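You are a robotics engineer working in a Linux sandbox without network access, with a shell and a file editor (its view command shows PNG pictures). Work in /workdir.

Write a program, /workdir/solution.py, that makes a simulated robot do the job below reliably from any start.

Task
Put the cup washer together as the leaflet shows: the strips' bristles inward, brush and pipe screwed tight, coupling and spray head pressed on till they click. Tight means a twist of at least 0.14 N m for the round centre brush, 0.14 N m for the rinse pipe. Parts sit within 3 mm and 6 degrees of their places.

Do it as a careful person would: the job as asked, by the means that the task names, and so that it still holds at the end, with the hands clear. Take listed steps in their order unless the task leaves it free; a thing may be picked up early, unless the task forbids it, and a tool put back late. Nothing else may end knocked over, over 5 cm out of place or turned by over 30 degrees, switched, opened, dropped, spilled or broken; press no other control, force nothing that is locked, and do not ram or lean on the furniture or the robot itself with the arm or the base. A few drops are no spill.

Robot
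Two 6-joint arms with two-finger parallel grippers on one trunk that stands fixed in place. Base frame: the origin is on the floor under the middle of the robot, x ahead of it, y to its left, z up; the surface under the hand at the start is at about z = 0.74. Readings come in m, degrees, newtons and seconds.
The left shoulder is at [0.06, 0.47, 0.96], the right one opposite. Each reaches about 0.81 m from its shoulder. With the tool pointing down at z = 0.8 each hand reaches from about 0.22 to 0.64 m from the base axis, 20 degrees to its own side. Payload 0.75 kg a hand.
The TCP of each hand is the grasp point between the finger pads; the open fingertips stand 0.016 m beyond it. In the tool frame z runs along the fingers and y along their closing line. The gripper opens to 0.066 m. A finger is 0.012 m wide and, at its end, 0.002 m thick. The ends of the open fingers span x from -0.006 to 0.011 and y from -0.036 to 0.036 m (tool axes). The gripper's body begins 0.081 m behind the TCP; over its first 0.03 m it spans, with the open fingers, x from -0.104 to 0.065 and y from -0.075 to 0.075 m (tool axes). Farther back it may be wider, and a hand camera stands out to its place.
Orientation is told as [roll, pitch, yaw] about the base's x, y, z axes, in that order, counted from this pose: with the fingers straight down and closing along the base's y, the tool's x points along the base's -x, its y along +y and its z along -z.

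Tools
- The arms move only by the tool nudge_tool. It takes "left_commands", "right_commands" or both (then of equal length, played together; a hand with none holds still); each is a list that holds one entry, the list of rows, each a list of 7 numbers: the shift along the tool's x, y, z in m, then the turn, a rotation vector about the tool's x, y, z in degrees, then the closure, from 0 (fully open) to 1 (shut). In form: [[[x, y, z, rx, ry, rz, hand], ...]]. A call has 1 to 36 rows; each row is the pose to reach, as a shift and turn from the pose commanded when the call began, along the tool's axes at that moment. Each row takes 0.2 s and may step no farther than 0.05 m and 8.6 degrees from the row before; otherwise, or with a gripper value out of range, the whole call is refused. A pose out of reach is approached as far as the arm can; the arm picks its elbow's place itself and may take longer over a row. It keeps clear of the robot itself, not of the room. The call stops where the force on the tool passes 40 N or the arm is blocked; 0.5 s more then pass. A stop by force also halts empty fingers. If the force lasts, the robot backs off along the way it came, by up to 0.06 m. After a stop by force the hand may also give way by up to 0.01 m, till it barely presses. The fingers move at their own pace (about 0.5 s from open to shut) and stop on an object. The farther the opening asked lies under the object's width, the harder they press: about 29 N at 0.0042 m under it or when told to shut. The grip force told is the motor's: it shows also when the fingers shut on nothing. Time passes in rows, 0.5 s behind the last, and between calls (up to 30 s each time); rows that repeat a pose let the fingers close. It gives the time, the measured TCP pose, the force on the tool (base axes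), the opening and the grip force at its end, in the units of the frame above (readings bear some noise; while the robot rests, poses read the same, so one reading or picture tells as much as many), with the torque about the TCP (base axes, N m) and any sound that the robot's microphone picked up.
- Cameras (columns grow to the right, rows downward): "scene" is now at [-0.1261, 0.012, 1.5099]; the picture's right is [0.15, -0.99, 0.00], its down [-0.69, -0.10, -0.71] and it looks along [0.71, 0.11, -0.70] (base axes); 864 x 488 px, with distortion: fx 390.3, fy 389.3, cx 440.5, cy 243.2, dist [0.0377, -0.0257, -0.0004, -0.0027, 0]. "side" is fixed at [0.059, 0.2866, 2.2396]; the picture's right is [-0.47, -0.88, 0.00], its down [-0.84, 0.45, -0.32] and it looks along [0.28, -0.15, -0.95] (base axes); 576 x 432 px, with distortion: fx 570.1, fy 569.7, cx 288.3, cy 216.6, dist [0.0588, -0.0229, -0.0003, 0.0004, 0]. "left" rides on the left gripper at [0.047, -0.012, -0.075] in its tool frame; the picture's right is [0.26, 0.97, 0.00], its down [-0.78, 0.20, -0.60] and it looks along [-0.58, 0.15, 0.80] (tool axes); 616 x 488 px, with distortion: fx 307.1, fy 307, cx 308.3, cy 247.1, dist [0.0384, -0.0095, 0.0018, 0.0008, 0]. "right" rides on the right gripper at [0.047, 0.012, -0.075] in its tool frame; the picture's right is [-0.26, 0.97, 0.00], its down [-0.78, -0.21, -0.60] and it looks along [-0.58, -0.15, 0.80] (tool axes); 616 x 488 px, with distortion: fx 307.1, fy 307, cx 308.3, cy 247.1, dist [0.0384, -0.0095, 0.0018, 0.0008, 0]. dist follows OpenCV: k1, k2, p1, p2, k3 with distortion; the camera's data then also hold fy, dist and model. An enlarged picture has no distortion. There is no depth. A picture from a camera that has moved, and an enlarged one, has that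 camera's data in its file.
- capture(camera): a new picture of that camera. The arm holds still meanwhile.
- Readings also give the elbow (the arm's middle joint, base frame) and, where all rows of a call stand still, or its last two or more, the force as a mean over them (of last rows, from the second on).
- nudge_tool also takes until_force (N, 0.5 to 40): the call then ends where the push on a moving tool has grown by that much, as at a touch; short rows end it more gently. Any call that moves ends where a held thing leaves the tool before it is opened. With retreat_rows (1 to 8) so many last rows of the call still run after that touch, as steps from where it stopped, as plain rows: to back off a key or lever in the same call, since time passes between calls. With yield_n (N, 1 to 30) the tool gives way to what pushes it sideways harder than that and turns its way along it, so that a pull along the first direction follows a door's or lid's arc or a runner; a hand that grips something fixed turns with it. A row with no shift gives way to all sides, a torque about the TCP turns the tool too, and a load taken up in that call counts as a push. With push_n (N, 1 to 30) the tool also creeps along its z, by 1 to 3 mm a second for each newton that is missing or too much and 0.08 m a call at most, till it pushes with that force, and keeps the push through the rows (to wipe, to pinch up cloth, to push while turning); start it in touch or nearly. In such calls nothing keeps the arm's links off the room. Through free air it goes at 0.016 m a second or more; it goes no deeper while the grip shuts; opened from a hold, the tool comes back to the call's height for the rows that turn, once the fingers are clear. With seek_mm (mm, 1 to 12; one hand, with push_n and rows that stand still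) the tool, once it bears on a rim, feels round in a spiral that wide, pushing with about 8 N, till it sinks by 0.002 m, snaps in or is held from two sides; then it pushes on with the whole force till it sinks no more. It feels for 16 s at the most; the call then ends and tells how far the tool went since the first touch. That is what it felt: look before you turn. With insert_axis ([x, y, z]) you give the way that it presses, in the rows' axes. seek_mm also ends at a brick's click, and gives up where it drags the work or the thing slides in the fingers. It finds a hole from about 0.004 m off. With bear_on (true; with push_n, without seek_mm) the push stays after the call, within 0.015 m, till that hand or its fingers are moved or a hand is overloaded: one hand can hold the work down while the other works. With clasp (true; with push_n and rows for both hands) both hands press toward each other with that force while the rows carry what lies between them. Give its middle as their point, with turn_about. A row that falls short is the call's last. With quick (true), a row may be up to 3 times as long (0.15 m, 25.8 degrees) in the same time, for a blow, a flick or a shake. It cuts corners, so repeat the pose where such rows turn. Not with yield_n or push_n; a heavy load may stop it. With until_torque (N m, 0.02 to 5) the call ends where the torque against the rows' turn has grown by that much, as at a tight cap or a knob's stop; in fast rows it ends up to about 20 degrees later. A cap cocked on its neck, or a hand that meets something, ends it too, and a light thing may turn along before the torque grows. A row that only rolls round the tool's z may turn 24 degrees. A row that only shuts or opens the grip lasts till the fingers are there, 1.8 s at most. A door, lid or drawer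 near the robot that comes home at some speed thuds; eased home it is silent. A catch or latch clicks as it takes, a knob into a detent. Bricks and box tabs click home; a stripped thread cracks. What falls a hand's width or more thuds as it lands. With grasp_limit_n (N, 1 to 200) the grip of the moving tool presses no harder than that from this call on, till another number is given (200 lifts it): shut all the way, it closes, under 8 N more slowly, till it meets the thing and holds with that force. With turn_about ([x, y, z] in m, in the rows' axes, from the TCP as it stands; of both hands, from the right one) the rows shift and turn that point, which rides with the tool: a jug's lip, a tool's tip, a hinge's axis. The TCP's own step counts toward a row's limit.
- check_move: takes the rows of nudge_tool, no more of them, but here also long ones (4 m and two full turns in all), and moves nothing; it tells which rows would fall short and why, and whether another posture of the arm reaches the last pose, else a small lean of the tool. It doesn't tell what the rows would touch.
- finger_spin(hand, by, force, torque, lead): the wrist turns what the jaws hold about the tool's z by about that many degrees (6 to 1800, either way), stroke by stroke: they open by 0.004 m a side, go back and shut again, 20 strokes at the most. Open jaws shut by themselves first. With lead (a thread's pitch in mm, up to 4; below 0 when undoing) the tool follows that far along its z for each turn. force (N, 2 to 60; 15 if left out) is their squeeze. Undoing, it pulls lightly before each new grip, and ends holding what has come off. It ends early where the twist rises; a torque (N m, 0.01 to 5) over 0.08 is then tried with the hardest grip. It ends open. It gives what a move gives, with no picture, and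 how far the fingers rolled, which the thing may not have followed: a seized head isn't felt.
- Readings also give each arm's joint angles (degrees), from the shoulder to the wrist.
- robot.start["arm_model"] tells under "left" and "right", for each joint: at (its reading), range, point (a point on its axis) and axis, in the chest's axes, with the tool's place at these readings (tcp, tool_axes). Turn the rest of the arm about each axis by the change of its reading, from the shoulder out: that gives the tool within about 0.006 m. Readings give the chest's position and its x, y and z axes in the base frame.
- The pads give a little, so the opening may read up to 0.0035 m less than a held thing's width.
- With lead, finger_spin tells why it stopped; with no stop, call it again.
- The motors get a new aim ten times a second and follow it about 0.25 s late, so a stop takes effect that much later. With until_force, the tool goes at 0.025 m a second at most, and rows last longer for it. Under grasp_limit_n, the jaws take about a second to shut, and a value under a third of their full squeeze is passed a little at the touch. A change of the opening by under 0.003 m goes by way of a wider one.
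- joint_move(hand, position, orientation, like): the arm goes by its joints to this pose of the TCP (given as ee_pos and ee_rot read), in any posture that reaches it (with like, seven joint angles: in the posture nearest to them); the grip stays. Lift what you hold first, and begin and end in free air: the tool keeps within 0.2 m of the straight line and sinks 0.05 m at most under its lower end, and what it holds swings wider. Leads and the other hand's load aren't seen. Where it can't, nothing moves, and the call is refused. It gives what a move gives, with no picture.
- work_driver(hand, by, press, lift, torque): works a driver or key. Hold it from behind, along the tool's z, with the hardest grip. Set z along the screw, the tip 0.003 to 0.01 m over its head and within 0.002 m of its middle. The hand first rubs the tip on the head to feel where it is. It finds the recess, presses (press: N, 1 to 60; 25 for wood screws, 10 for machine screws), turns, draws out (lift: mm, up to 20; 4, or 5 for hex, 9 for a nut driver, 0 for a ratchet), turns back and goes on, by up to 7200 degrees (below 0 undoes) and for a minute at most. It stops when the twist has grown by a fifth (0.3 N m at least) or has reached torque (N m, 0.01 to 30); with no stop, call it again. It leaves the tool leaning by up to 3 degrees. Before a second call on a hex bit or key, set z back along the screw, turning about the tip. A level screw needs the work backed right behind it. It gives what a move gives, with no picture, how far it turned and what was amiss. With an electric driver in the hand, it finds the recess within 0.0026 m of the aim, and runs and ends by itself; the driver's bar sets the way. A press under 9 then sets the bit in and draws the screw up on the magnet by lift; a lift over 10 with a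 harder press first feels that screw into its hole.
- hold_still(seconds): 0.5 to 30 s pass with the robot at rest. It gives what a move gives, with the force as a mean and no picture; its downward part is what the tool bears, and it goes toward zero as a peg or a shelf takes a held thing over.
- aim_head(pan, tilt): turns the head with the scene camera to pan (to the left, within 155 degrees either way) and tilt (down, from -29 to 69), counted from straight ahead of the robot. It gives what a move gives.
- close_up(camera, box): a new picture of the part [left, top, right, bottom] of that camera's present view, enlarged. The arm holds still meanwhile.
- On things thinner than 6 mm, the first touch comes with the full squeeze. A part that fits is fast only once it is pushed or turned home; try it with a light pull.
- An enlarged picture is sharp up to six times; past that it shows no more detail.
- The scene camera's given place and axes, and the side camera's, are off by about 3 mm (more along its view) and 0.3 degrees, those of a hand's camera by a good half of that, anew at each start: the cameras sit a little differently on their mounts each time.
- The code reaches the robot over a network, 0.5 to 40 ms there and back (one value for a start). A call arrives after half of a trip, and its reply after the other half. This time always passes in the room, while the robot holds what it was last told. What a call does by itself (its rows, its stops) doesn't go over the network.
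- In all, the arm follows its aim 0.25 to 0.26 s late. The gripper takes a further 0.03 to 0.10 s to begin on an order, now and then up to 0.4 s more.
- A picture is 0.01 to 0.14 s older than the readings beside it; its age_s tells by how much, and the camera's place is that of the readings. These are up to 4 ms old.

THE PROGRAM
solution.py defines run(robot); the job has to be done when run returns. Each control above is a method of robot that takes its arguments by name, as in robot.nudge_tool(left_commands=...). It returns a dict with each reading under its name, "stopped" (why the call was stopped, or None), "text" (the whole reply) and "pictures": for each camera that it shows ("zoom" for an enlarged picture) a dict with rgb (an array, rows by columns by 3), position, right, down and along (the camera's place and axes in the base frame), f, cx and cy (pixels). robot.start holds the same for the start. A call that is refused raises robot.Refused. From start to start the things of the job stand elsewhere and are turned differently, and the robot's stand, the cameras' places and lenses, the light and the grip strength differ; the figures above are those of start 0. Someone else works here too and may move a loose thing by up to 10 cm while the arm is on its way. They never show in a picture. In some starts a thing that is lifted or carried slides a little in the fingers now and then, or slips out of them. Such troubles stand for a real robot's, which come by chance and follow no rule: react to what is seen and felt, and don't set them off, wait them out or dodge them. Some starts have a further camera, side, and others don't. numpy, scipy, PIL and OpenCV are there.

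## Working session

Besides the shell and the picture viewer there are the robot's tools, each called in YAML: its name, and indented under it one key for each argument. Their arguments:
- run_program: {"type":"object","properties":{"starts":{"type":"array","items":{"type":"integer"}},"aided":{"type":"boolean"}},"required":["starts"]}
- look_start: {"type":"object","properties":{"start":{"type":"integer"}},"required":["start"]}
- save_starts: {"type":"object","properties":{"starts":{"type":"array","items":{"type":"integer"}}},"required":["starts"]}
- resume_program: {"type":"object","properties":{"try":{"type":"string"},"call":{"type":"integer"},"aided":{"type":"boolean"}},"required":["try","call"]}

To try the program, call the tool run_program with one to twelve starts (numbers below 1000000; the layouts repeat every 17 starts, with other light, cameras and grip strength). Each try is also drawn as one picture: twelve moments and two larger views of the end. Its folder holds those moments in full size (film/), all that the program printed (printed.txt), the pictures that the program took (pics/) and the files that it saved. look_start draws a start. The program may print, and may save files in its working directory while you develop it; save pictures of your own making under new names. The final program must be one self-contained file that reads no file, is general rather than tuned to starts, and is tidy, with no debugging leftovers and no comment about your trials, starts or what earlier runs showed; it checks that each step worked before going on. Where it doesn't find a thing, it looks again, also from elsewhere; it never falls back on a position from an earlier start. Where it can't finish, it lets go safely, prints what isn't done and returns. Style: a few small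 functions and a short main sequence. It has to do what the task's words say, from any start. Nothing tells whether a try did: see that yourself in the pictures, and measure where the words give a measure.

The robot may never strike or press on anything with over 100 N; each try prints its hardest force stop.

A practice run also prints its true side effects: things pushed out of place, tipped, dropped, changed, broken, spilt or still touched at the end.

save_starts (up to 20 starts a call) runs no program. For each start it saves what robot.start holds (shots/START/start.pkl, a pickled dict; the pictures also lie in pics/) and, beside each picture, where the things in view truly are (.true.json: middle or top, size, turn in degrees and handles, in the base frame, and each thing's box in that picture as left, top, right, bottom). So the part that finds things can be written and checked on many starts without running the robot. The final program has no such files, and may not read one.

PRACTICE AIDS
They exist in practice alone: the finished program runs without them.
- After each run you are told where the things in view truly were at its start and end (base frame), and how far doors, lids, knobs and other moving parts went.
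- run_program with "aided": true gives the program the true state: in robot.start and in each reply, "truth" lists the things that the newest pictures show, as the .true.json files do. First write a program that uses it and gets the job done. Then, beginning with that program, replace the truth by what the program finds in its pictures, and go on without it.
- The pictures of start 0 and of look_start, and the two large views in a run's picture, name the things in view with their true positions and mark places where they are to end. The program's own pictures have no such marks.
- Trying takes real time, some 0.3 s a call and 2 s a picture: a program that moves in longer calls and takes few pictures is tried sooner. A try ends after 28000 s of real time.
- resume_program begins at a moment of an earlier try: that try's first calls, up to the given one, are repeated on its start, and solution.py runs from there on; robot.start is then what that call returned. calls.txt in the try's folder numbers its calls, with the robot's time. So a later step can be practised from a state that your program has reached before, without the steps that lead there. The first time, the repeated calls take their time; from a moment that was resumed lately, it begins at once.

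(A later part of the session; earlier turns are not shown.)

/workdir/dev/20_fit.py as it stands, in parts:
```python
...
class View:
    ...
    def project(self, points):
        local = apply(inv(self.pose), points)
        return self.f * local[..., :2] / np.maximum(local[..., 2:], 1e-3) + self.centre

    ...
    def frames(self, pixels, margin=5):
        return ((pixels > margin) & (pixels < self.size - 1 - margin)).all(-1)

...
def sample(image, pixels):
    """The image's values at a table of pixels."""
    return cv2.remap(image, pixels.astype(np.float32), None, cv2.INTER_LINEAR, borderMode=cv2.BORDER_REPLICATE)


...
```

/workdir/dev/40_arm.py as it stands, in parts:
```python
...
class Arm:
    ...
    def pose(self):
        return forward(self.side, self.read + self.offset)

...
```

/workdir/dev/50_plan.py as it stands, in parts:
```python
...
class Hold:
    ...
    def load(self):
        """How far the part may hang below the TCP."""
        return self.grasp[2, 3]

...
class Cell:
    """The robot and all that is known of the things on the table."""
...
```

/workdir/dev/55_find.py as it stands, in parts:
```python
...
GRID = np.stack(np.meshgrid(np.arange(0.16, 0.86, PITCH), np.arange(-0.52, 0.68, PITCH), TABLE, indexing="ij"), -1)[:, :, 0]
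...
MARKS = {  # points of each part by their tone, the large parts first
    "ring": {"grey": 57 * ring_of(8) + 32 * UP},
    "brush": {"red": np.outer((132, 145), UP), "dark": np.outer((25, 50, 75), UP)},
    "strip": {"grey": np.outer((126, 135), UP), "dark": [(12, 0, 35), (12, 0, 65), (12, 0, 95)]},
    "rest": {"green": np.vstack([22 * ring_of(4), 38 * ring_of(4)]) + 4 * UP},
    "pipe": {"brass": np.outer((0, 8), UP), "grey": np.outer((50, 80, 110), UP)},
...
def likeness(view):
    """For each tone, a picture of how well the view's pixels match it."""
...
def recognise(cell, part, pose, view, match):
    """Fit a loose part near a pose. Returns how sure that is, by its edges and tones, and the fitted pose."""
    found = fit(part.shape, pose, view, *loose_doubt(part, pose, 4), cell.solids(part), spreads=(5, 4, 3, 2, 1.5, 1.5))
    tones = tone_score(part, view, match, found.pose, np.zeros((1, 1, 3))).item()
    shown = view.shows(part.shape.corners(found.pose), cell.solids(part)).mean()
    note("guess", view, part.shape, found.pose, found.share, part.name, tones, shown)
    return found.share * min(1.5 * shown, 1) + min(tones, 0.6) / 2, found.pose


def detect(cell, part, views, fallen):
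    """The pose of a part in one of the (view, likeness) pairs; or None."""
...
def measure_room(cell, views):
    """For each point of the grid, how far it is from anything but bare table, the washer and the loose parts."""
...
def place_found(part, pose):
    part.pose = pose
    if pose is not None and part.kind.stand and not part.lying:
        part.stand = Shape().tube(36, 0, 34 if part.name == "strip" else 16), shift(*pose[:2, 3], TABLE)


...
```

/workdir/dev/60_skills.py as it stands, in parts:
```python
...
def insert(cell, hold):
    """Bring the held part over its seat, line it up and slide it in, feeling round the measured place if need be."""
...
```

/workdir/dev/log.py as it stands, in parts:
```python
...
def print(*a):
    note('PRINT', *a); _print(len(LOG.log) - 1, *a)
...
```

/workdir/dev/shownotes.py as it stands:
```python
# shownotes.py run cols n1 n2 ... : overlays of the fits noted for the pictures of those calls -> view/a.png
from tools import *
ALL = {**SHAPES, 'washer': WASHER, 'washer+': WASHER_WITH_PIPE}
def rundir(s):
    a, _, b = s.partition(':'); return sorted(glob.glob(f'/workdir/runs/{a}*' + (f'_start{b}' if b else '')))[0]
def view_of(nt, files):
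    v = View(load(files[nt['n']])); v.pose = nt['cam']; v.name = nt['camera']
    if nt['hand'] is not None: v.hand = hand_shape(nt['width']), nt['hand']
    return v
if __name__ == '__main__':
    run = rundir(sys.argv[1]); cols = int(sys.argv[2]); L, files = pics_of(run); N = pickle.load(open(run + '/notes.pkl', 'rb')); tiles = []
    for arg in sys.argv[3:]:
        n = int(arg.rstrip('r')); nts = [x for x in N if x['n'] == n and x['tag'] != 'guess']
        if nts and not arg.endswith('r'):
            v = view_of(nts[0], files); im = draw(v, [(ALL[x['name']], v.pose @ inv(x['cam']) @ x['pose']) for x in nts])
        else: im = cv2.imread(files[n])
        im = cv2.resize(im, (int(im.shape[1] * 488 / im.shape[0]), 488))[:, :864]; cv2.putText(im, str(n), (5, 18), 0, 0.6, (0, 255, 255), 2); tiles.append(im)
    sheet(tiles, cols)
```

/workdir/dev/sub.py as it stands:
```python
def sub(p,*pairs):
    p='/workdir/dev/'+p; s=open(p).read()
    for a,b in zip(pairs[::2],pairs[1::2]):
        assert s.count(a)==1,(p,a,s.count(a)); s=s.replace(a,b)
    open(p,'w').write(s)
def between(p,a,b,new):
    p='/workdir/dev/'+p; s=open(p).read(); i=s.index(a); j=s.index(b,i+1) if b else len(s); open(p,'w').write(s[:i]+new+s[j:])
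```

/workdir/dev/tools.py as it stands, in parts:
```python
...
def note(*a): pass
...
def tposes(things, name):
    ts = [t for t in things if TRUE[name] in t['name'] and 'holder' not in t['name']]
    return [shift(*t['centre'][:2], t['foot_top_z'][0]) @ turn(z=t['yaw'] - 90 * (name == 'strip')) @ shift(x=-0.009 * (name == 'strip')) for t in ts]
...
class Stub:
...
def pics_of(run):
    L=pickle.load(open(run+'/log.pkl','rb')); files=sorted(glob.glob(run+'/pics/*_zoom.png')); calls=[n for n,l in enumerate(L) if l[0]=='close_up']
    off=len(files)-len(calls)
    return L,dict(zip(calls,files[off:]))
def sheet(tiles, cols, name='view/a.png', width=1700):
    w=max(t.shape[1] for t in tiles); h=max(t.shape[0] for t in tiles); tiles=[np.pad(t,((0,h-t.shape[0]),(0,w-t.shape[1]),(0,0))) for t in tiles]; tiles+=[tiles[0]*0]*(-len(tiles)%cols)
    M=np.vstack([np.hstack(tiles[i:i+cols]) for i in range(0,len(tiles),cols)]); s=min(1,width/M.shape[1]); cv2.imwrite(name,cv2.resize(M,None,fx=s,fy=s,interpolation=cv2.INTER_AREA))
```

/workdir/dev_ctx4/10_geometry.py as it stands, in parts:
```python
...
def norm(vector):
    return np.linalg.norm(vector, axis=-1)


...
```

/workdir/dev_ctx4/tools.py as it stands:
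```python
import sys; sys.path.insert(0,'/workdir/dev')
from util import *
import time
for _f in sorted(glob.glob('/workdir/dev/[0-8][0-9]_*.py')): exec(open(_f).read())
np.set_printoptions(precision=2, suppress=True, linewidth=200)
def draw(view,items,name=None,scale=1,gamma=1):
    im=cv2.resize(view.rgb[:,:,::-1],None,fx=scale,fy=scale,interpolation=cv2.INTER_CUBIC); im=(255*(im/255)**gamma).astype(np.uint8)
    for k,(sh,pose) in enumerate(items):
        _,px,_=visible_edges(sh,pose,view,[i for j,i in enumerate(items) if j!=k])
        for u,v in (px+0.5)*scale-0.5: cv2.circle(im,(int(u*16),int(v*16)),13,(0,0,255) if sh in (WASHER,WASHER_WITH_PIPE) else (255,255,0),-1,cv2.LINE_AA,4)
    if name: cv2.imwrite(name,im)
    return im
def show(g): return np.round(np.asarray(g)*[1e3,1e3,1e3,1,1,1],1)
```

```bash
cd /workdir; export OMP_NUM_THREADS=1; cat > dev/t_survey.py <<'E'
# t_survey.py RUN:START ... : re-run the first survey on the logged tiles; prints errors, draws room
from shownotes import *
import tools
def resurvey(spec, verbose=True):
    run = rundir(spec); L, files = pics_of(run); N = pickle.load(open(run + '/notes.pkl', 'rb'))
    ns = sorted({x['n'] for x in N if x['tag'] == 'guess'})[:2]; start = int(run.split('start')[-1])
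    cell = Cell(Stub(start % 17)); cell.rig.state = L[ns[0]][2]['rig']; views = []
    for n in ns:
        v = view_of([x for x in N if x['n'] == n][0], files); views.append((v, likeness(v)))
    things = {(t['name'], tuple(t['centre'])): t for l in L[:ns[1] + 1] for t in l[2].get('truth') or []}.values(); G = []
    tools.note = lambda tag, *a: G.append(a); out = []
    for name in MARKS:
        for part in [p for p in cell.parts if p.name == name]:
            G.clear(); place_found(part, detect(cell, part, views, False)); T = tposes(things, name)
            err = lambda pose: min([norm((pose - t)[:2, 3]) * 1e3 for t in T], default=999)
            good = [g for g in G if err(g[2]) < 15]; bad = [g for g in G if err(g[2]) >= 15]; key = lambda g: g[-1]
            f = lambda gs: '-' if not gs else '%.2f(%.2f,%.2f)' % (lambda g: (g[-1], g[3], g[5]))(max(gs, key=key))
            out.append(f"{name[:3]} {'NONE' if part.pose is None else 'ok' if err(part.pose) < 15 else 'WRONG%.2f,%.2f' % tuple(part.pose[:2, 3])} {f(good)}/{f(bad)}")
    cell.room = measure_room(cell, views)
    if verbose: print(spec, '|'.join(out))
    return cell, views
if __name__ == '__main__':
    tiles = []
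    for spec in sys.argv[1:]:
        cell, views = resurvey(spec)
        top = np.zeros((*GRID.shape[:2], 3), np.uint8); fine = cv2.resize(GRID, None, fx=2.8, fy=2.8); top = np.zeros((*fine.shape[:2], 3), np.uint8)
        for v, m in views:
            px = v.project(fine); top[v.frames(px)] = sample(v.rgb, px)[v.frames(px)]
        top[cv2.resize(cell.room, fine.shape[1::-1], interpolation=cv2.INTER_NEAREST) == 0, 1] += 70
        tiles.append(np.ascontiguousarray(top[::-1, ::-1, ::-1]))
    sheet(tiles, 2)
E
python3 - <<'E'
import sys; sys.path.insert(0,'/workdir/dev')
from sub import *
sub('55_find.py','''    note("guess", view, part.shape, found.pose, found.share, part.name, tones, shown)
    return found.share * min(1.5 * shown, 1) + min(tones, 0.6) / 2, found.pose''','''    score = found.share * min(1.5 * shown, 1) + min(tones, 0.6) / 2
    note("guess", view, part.shape, found.pose, found.share, part.name, tones, shown, score)
    return score, found.pose''')
E
python3 dev/t_survey.py 018:38 019:52 019:53 019:58 019:60 019:66
```

```text
018:38 rin ok 1.23(0.93,0.77)/0.61(0.31,0.73)|bru ok 1.05(0.75,0.93)/0.69(0.41,0.55)|str ok 1.08(0.78,0.61)/0.92(0.62,0.61)|str ok 1.06(0.76,0.64)/0.92(0.62,0.61)|str ok 1.01(0.71,0.73)/0.92(0.62,0.61)|str ok 0.98(0.69,0.58)/0.92(0.62,0.61)|res ok 1.07(0.77,0.96)/0.45(0.21,0.49)|pip ok 0.92(0.78,0.29)/0.65(0.45,0.39)|cou ok 0.88(0.75,0.26)/0.67(0.43,0.48)|cag ok 1.12(0.82,0.95)/0.80(0.59,0.42)|hea ok 0.76(0.46,0.81)/0.68(0.57,0.23)|sie NONE -/0.66(0.36,0.66)|sle ok 1.11(0.81,0.72)/0.65(0.35,0.65)
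019:52 rin ok 1.24(0.94,0.76)/0.68(0.51,0.34)|bru ok 1.06(0.76,0.94)/0.76(0.52,0.49)|str ok 1.05(0.75,0.67)/0.76(0.46,0.68)|str ok 1.00(0.70,0.60)/0.81(0.51,0.61)|str ok 0.97(0.71,0.65)/0.76(0.46,0.68)|str ok 0.94(0.67,0.53)/0.73(0.55,0.34)|res ok 1.08(0.78,0.97)/0.62(0.50,0.24)|pip ok 0.84(0.71,0.26)/0.68(0.47,0.41)|cou ok 0.87(0.78,0.20)/0.61(0.35,0.52)|cag ok 1.09(0.79,0.94)/0.60(0.30,0.61)|hea ok 1.07(0.77,0.86)/0.55(0.61,0.22)|sie ok 1.08(0.78,0.64)/0.69(0.39,0.70)|sle ok 1.20(0.90,0.70)/0.80(0.55,0.49)
019:53 rin ok 1.23(0.93,0.75)/0.68(0.38,0.65)|bru ok 1.02(0.72,0.95)/0.62(0.49,0.27)|str ok 1.07(0.82,0.50)/0.81(0.60,0.49)|str ok 1.07(0.79,0.56)/0.81(0.60,0.49)|str ok 1.07(0.78,0.57)/0.81(0.60,0.49)|str ok 1.10(0.83,0.54)/0.81(0.60,0.49)|res ok 1.07(0.77,0.97)/0.44(0.32,0.23)|pip WRONG0.46,0.13 -/0.73(0.43,0.63)|cou ok 0.88(0.77,0.22)/0.63(0.48,0.30)|cag ok 1.11(0.81,0.76)/0.61(0.31,0.65)|hea ok 1.01(0.85,0.32)/0.85(0.55,0.71)|sie ok 1.01(0.72,0.56)/0.61(0.31,0.61)|sle ok 1.18(0.88,0.62)/0.66(0.36,0.76)
019:58 rin ok 1.23(0.93,0.79)/0.61(0.31,0.63)|bru WRONG0.63,0.23 -/0.92(0.66,0.52)|str ok 1.05(0.75,0.68)/0.85(0.60,0.56)|str ok 1.02(0.74,0.57)/0.85(0.60,0.56)|str ok 1.00(0.71,0.58)/0.85(0.60,0.56)|str WRONG0.68,-0.20 -/0.85(0.60,0.56)|res ok 1.06(0.76,0.96)/0.46(0.33,0.27)|pip ok 0.90(0.78,0.24)/0.71(0.47,0.55)|cou ok 1.03(0.78,0.49)/0.68(0.43,0.50)|cag ok 1.13(0.83,0.94)/0.63(0.33,0.66)|hea ok 1.08(0.78,0.90)/0.86(0.57,0.58)|sie ok 1.05(0.75,0.63)/0.71(0.42,0.58)|sle ok 1.23(0.93,0.75)/0.76(0.47,0.58)
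019:60 rin ok 1.24(0.94,0.84)/0.67(0.37,0.64)|bru ok 1.07(0.77,0.93)/0.65(0.45,0.40)|str ok 1.12(0.82,0.69)/0.94(0.72,0.44)|str ok 1.14(0.84,0.67)/0.94(0.72,0.44)|str ok 1.13(0.83,0.69)/0.94(0.72,0.44)|str ok 1.13(0.83,0.64)/0.94(0.72,0.44)|res ok 1.09(0.79,0.96)/0.44(0.25,0.38)|pip ok 1.00(0.80,0.40)/0.65(0.38,0.54)|cou ok 0.94(0.77,0.32)/0.72(0.43,0.58)|cag ok 1.14(0.84,0.94)/0.75(0.70,0.09)|hea ok 1.12(0.82,0.76)/0.72(0.58,0.29)|sie ok 1.07(0.77,0.71)/0.64(0.36,0.56)|sle ok 1.22(0.92,0.77)/0.70(0.40,0.68)
019:66 rin ok 1.23(0.93,0.81)/0.64(0.46,0.36)|bru ok 1.04(0.74,0.95)/0.65(0.50,0.30)|str ok 0.89(0.59,0.61)/0.87(0.58,0.57)|str WRONG0.38,0.12 -/0.87(0.58,0.57)|str ok 1.02(0.72,0.71)/0.85(0.58,0.54)|str ok 0.97(0.75,0.54)/0.81(0.55,0.51)|res ok 1.08(0.78,0.97)/0.46(0.22,0.47)|pip ok 0.93(0.81,0.24)/0.69(0.47,0.44)|cou ok 0.94(0.76,0.36)/0.69(0.49,0.42)|cag ok 1.16(0.86,0.91)/0.62(0.32,0.70)|hea ok 1.15(0.85,0.81)/0.76(0.58,0.36)|sie ok 1.01(0.72,0.58)/0.63(0.33,0.64)|sle ok 1.23(0.93,0.64)/0.75(0.49,0.52)
```

View /workdir/view/a.png

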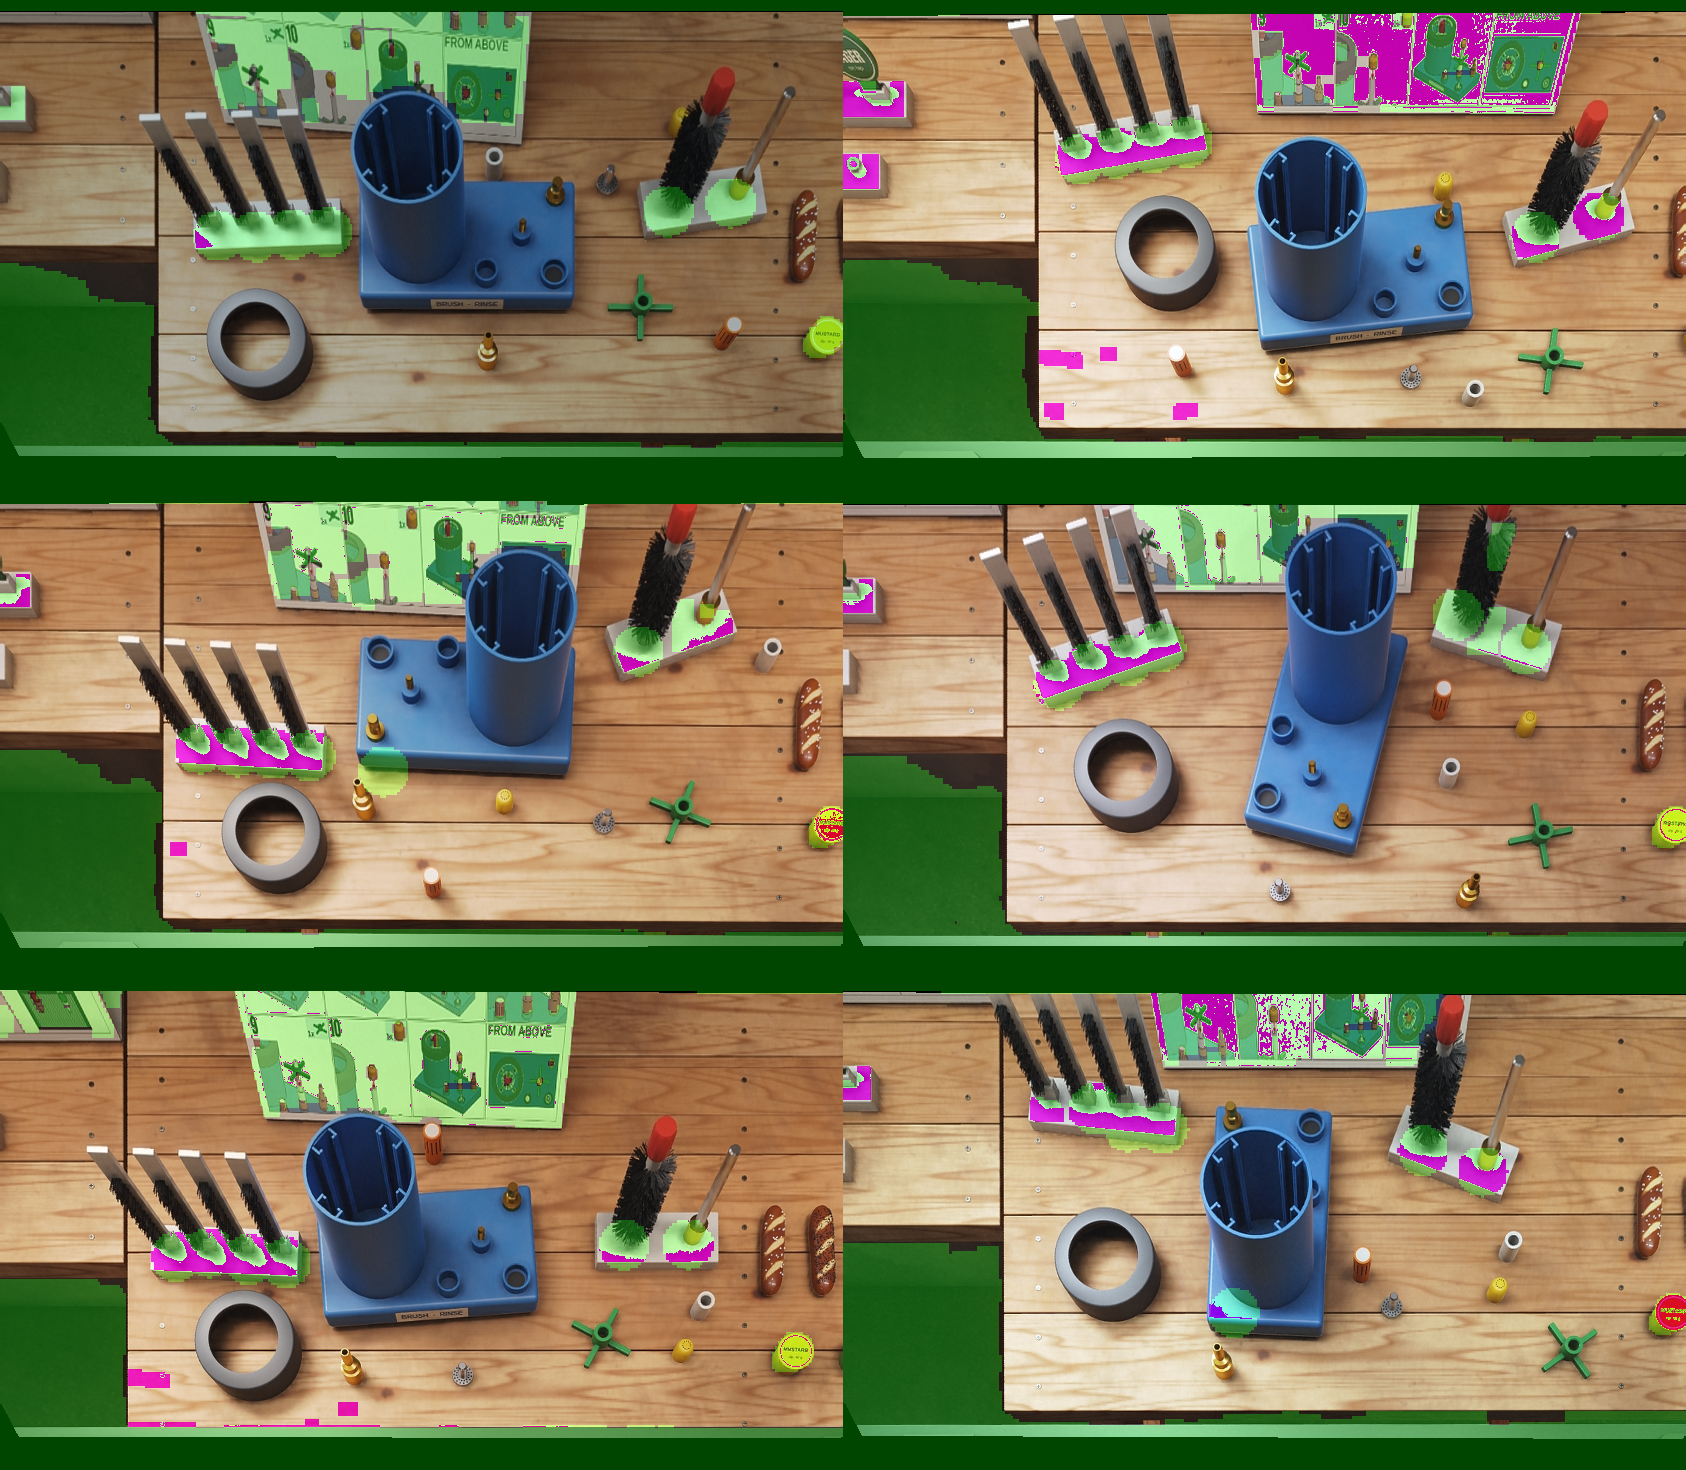

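```bash
cd /workdir && wc -l dev/[0-9][0-9]_*.py
```

```text
   71 dev/10_geometry.py
  272 dev/20_fit.py
   67 dev/25_shapes.py
   66 dev/30_kin.py
   96 dev/40_arm.py
   90 dev/45_rig.py
  281 dev/50_plan.py
  225 dev/55_find.py
  217 dev/60_skills.py
  101 dev/70_fasten.py
  211 dev/75_tow.py
  118 dev/90_main.py
 1815 total
```

```bash
cd /workdir && cat dev/10_geometry.py dev/20_fit.py
```

```text
"""Assemble the cup washer as its leaflet shows."""
import itertools
from dataclasses import dataclass

import cv2
import numpy as np
from scipy.spatial import ConvexHull
from scipy.spatial.transform import Rotation

MM = 0.001
TABLE = 0.74
UP = np.array([0.0, 0.0, 1.0])


# ---------------------------------------------------------------- poses (4 x 4 matrices)

def turn(x=0.0, y=0.0, z=0.0):
    """The pose that turns by this rotation vector, in degrees."""
    pose = np.eye(4)
    pose[:3, :3] = cv2.Rodrigues(np.radians(np.array([x, y, z], float)))[0]
    return pose


def shift(x=0.0, y=0.0, z=0.0):
    pose = np.eye(4)
    pose[:3, 3] = x, y, z
    return pose


def inv(pose):
    out = np.eye(4)
    out[:3, :3] = pose[:3, :3].T
    out[:3, 3] = -out[:3, :3] @ pose[:3, 3]
    return out


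def apply(pose, points):
    return np.asarray(points) @ pose[:3, :3].T + pose[:3, 3]


def rotvec(pose):
    return Rotation.from_matrix(pose[:3, :3]).as_rotvec(degrees=True)


def twist(step, pivot):
    """The motion that turns by step[3:] degrees about pivot and shifts by step[:3]."""
    return shift(*(pivot + step[:3])) @ turn(*step[3:]) @ shift(*-pivot)


def gap(start, end, pivot=None):
    """The step, in base axes and about pivot, whose twist leads from one pose to another."""
    pivot, motion = start[:3, 3] if pivot is None else pivot, end @ inv(start)
    return np.r_[apply(motion, pivot) - pivot, rotvec(motion)]


def bearing(vector):
    return np.degrees(np.arctan2(vector[1], vector[0]))


def wrap(angle, period=360.0):
    return (angle + period / 2) % period - period / 2


def norm(vector):
    return np.linalg.norm(vector, axis=-1)


def unit(vector):
    return vector / (norm(vector)[..., None] + 1e-12)


# ---------------------------------------------------------------- shapes, and fitting them to pictures

class Shape:
    """Edges and solids of a thing in its own frame. The builders take millimetres."""

    def __init__(self):
        self.samples = np.zeros((0, 10))
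        self.tubes, self.hulls, self.clouds = [], [], []

    def _edge(self, points, tangents, radius, facing):
        for r in sorted({radius, -radius}):
            rows = np.c_[points * MM, tangents, 0 * points + facing, np.full(len(points), r * MM)]
            self.samples = np.vstack([self.samples, rows])
        return self

    def circle(self, r, z, at=(0, 0), cut=0.0, rounded=False):
        """A level rim with a chamfer or a rounding: cut is above zero for an upper rim, below zero for a lower one."""
        rim = ring_of(24 + 6 * round(r / 4))
        along, facing = np.cross(UP, rim), unit(rim + np.sign(cut) * UP)
        if rounded:
            return self._edge((r - abs(cut)) * rim + (*at, z - cut), along, abs(cut), facing)
        self._edge(r * rim + (*at, z - cut), along, 0, facing * (cut > 0))
        return self._edge((r - abs(cut)) * rim + (*at, z), along, 0, facing * (cut < 0)) if cut else self

    def line(self, start, end, radius=0.0, facing=(0, 0, 0)):
        """A straight edge; with a radius, the outlines of a rod, or of its quarter that faces one way."""
        way = np.subtract(end, start, dtype=float)
        count = int(2 + 2 * np.sqrt(norm(way)))
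        points = start + np.outer((np.arange(count) + 0.5) / count, way)
        return self._edge(points, np.tile(unit(way), (count, 1)), radius, unit(np.array(facing, float)))

    def tube(self, r, low, high, at=(0, 0), bore=0.0):
        self.tubes.append(np.array([*at, r, bore, low, high]) * MM)
        self.clouds.append(np.vstack([r * ring_of(24) + (*at, z) for z in (low, high)]) * MM)
        return self

    def drum(self, r, low, high, at=(0, 0), bore=0.0, top=0.0, foot=0.0, rounded=False):
        """A tube with its outlines and rims; top and foot are the cuts of its rims."""
        self.tube(r - top / 3, low + foot / 3, high - top / 3, at, bore)
        self.line((*at, low + foot + 0.5), (*at, high - top - 0.5), r)
        self.circle(r, low, at, -foot).circle(r, high, at, top, rounded)
        return self.circle(bore, high, at) if bore else self

    def hull(self, corners):
        self.clouds.append(np.array(corners) * MM)
        self.hulls.append(np.unique(ConvexHull(self.clouds[-1]).equations.round(6), axis=0))
        return self

    def box(self, low, high, place=np.eye(4), edges=False):
        corners = apply(place, list(itertools.product(*zip(low, high))))
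        for a, b in itertools.combinations(range(8 * edges), 2):
            if a ^ b in (1, 2, 4):
                self.line(corners[a], corners[b])
        return self.hull(corners)

    def corners(self, pose=np.eye(4)):
        return apply(pose, np.vstack(self.clouds))

    def outline(self, eye):
        """Points and tangents of all edges as they would be seen from eye, and which of them exist from there."""
        points, tangents, facing, radius = np.split(self.samples, (3, 6, 9), axis=1)
        across = unit(np.cross(tangents, eye - points))
        toward = np.cross(across, tangents)
        sine = radius / np.maximum(np.abs(((eye - points) * toward).sum(1, keepdims=True)), 2 * np.abs(radius) + 1e-6)
        bulge = radius * (across * np.sqrt(1 - sine ** 2) + toward * sine)
        shown = np.where(radius == 0, unit(eye - points), unit(bulge) - 0.68 * facing)
        return points + bulge, tangents, (shown * facing).sum(1) >= 0

    def hides(self, points, eye):
        """Which points lie behind the solids, seen from eye."""
        way, far = unit(eye - points) + 1e-9, norm(eye - points)
        depth = np.zeros(len(points))
        for x, y, r, bore, low, high in self.tubes:
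            ends = np.sort((np.array([low, high]) - points[:, 2:]) / way[:, 2:], 1).clip(0, far[:, None])
            offset, flat = points[:, :2] - (x, y), (way[:, :2] ** 2).sum(1)
            middle = -(offset * way[:, :2]).sum(1) / flat
            for radius, sign in ((r - 0.2 * MM, 1), (bore and bore + 0.2 * MM, -1)):
                half = np.sqrt(np.maximum(middle ** 2 - ((offset ** 2).sum(1) - radius ** 2) / flat, 0))
                depth += sign * (np.minimum(ends[:, 1], middle + half) - np.maximum(ends[:, 0], middle - half)).clip(0)
        for planes in self.hulls:
            slope = way @ planes[:, :3].T
            cross = -(points @ planes[:, :3].T + planes[:, 3] + 0.1 * MM) / slope
            leave = np.minimum(np.where(slope > 0, cross, np.inf).min(1), far)
            depth += (leave - np.where(slope < 0, cross, 0).max(1).clip(0)).clip(0)
        return depth > 1.2 * MM

    def distance(self, points):
        """About how far the points are from the solids; below zero inside."""
        nearest = np.full(points.shape[:-1], np.inf)
        for x, y, r, bore, low, high in self.tubes:
            radial = norm(points[..., :2] - (x, y))
            sideways = np.maximum(radial - r, bore - radial if bore else -1)
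            nearest = np.minimum(nearest, np.maximum(sideways, np.maximum(low - points[..., 2], points[..., 2] - high)))
        for planes in self.hulls:
            nearest = np.minimum(nearest, (points @ planes[:, :3].T + planes[:, 3]).max(-1))
        return nearest


def ring_of(count):
    angles = np.linspace(0, 2 * np.pi, count, endpoint=False)
    return np.c_[np.cos(angles), np.sin(angles), 0 * angles]


class View:
    """An enlarged picture, its camera's pose (x right, y down, z along) and the (shape, pose) pairs in the way."""

    def __init__(self, picture):
        self.f, self.centre = picture["f"], np.array([picture["cx"], picture["cy"]])
        self.rgb = np.ascontiguousarray(picture["rgb"], np.uint8)
        self.size = np.array(self.rgb.shape[1::-1])
        self.pose = shift(*picture["position"])
        self.pose[:3, :3] = Rotation.from_matrix(np.c_[picture["right"], picture["down"], picture["along"]]).as_matrix()
        self.name, self.given, self.doubt, self.hand, self._blurred, self._slants = None, self.pose, None, None, {}, {}

    def project(self, points):
        local = apply(inv(self.pose), points)
        return self.f * local[..., :2] / np.maximum(local[..., 2:], 1e-3) + self.centre

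    def slopes(self, points):
        """How the pixels of the points change as these move."""
        local = apply(inv(self.pose), points)[:, :, None]
        return (self.pose[:3, :2].T - local[:, :2] / local[:, 2:] * self.pose[:3, 2]) * self.f / local[:, 2:]

    def on_plane(self, pixels, z):
        flat = (np.asarray(pixels, float) - self.centre) / self.f
        rays, eye = flat @ self.pose[:3, :2].T + self.pose[:3, 2], self.pose[:3, 3]
        return eye + rays * (z - eye[2]) / np.minimum(rays[..., 2:], -1e-3)

    def frames(self, pixels, margin=5):
        return ((pixels > margin) & (pixels < self.size - 1 - margin)).all(-1)

    def shows(self, points, bodies=()):
        """Which points are in the picture and hidden neither by the bodies nor by the camera's own hand."""
        seen = self.frames(self.project(points))
        for shape, pose in (*bodies, *([(self.hand[0], self.pose @ self.hand[1])] if self.hand else [])):
            seen[seen] = ~shape.hides(apply(inv(pose), points[seen]), apply(inv(pose), self.pose[:3, 3]))
        return seen

    def silhouette(self, shape, pose, shrink=1):
        mask = np.zeros(self.size[::-1] // shrink, np.uint8)
        for cloud in shape.clouds:
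            pixels = np.clip(self.project(apply(pose, cloud)) / shrink, -9999, 9999)
            cv2.fillConvexPoly(mask, cv2.convexHull(pixels.round().astype(np.int32)), 1)
        return mask

    def blurred(self, blur):
        if blur not in self._blurred:
            self._blurred[blur] = cv2.GaussianBlur(self.rgb.astype(np.float32), (0, 0), blur)
        return self._blurred[blur]

    def agreement(self, pixels, normals, blur=1.0):
        """Near 1 where a clear edge with that normal lies, about 0 on plain or patterned ground."""
        if blur not in self._slants:
            dy, dx = np.gradient(np.sqrt(self.blurred(1.0) + 15), axis=(0, 1))
            slant = np.dstack([(dx * dx - dy * dy).sum(-1), 2 * (dx * dy).sum(-1)])
            slant = slant / ((dx * dx + dy * dy).sum(-1, keepdims=True) + 0.02)
            self._slants[blur] = cv2.GaussianBlur(slant, (0, 0), blur - 0.5)
        x, y = np.moveaxis(normals, -1, 0)
        return (sample(self._slants[blur], pixels) * np.stack([x * x - y * y, 2 * x * y], -1)).sum(-1) * self.frames(pixels)

    def contrast(self, pixels, normals, blur):
        """How sharply the colour changes across the normals, between 0 and 1."""
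        reach = normals * max(blur, 0.8)
        a, b = sample(self.blurred(blur), pixels + reach), sample(self.blurred(blur), pixels - reach)
        step = norm(a - b) / np.sqrt(norm(a + b) + 60)
        return step / (step + 1.0)


def sample(image, pixels):
    """The image's values at a table of pixels."""
    return cv2.remap(image, pixels.astype(np.float32), None, cv2.INTER_LINEAR, borderMode=cv2.BORDER_REPLICATE)


def visible_edges(shape, pose, view, others=()):
    """Places, pixels and picture normals of the shape's edges that the view shows."""
    points, tangents, keep = shape.outline(apply(inv(pose), view.pose[:3, 3]))
    points, tangents = apply(pose, points), tangents @ pose[:3, :3].T
    keep[keep] = view.shows(points[keep], ((shape, pose), *others))
    pixels = view.project(points[keep])
    along = unit(view.project(points[keep] + tangents[keep] * 1e-4) - pixels)
    return points[keep], pixels, along[:, ::-1] * (1, -1)


def edge_offsets(view, pixels, normals, spread):
    """How far along its normal each edge is found in the picture, and with what weight."""
    blur = float(np.clip(round(spread / 3), 0.7, 2))
    steps = np.arange(-2.5 * spread - 1.5, 2.5 * spread + 1.6, blur * 0.7)
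    rows = pixels[:, None] + steps[:, None] * normals[:, None]
    side = normals[:, None, ::-1] * (1.5, -1.5) * blur
    power = sum(view.contrast(rows + k * side, normals[:, None], blur) for k in (-1, 0, 1)) / 3
    before, here, after = power[:, :-2], power[:, 1:-1], power[:, 2:]
    peaks = steps[1:-1] + (steps[1] - steps[0]) * (after - before) / (2 * np.maximum(2 * here - before - after, 1e-6))
    weight = ((here > before) & (here >= after)) * here ** 3 * np.exp(-0.5 * (peaks / spread) ** 2)
    total = weight.sum(1)
    return (weight * peaks).sum(1) / (total + 1e-9), total / (total + 0.015)


def doubt_of(sigmas, axes=np.eye(3)):
    """The covariance of a step that is uncertain by so many millimetres along and degrees about the axes."""
    basis = np.kron(np.eye(2), axes)
    return basis * np.maximum(np.multiply(sigmas, [MM] * 3 + [1] * 3), 1e-6) ** 2 @ basis.T


def repivot(doubt, offset):
    """The covariance of a step, told about a pivot that lies elsewhere by offset."""
    change = np.eye(6)
    change[:3, 3:] = np.radians(np.cross(np.eye(3), offset)).T
    return change @ doubt @ change.T


@dataclass
class Fit:
    pose: np.ndarray
    share: float  # of the visible edges that were found
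    doubt: np.ndarray


def fit(shape, pose, view, doubt, pivot, others=(), prior=None, spreads=(8, 6, 4, 3, 2, 1.5, 1.5)):
    """Move the shape till its edges lie on those in the view; doubt tells how far, about pivot, it may be from prior."""
    prior = pose if prior is None else prior
    state, stiffness = gap(prior, pose, pivot), np.linalg.inv(doubt)
    for spread in spreads:
        points, pixels, normals = visible_edges(shape, pose, view, others)
        if len(points) == 0:
            return Fit(prior, 0.0, doubt)
        offsets, found = edge_offsets(view, pixels, normals, spread)
        slope = np.einsum("ni,nij->nj", normals, view.slopes(points))
        jacobian = np.c_[slope, np.radians(np.cross(points - pivot - state[:3], slope))]
        weight = found / (1 + (offsets / spread) ** 2) / (spread ** 2 * (1 + len(points) / 60))
        matrix = stiffness + jacobian.T @ (jacobian * weight[:, None])
        state = state + np.linalg.solve(matrix, jacobian.T @ (offsets * weight) - stiffness @ state)
        pose = twist(state, pivot) @ prior
    matches = 0.4 * found * (np.abs(offsets) < spread) + 0.6 * view.agreement(pixels[None], normals[None])[0]
    return Fit(pose, matches.sum() / max(len(points), 30), np.linalg.inv(matrix))


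def likely_steps(view, points, normals, doubt, pivot):
    """A few distinct steps about pivot, drawn by their doubt and then improved, at which some edges match well."""
    turning = np.radians(np.cross(np.eye(3), (points - pivot)[:, None])).swapaxes(1, 2)
    motions = np.concatenate([np.tile(np.eye(3), (len(points), 1, 1)), turning], 2)
    slopes = np.einsum("ni,nij->nj", normals, view.slopes(points) @ motions)
    stiffness, rng = np.linalg.inv(doubt), np.random.default_rng(0)

    def draw(count, covariance):
        return rng.normal(size=(count, 6)) @ np.linalg.cholesky(covariance).T

    def score(steps):
        pixels = view.project(points + np.tensordot(steps, motions, (1, 2)))
        return view.agreement(pixels, normals, 2.0).mean(1) - 0.003 * (steps @ stiffness * steps).sum(1)

    steps = draw(6000, 2 * doubt)
    for keep, pixels in ((150, 6), (60, 5), (30, 3), (30, 2)):
        near = np.linalg.inv(4 * stiffness + slopes.T @ slopes / len(points) / pixels ** 2)
        trials = steps[np.argsort(-score(steps))[:keep], None] + np.vstack([np.zeros(6), draw(24, near)])
        steps = trials[range(keep), score(trials.reshape(-1, 6)).reshape(keep, -1).argmax(1)]
    chosen = []
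    for step in steps[np.argsort(-score(steps))]:
        if all(np.abs(slopes @ (step - other)).mean() > 4 for other in chosen):
            chosen.append(step)
    return chosen[:3]


def search(shape, prior, view, doubt, pivot, others=()):
    """Fit a shape from its prior pose and, unless that finds most edges, from other likely poses too."""
    fits, (points, _, normals) = [fit(shape, prior, view, doubt, pivot, others)], visible_edges(shape, prior, view, others)
    if fits[0].share < 0.7 and len(points) > 10:
        pick = np.linspace(0, len(points), min(len(points), 120), endpoint=False).astype(int)
        for step in likely_steps(view, points[pick], normals[pick], doubt, pivot):
            fits.append(fit(shape, twist(step, pivot) @ prior, view, doubt, pivot, others, prior, (5, 4, 3, 2, 1.5, 1.5)))
    return max(fits, key=lambda result: result.share)
```

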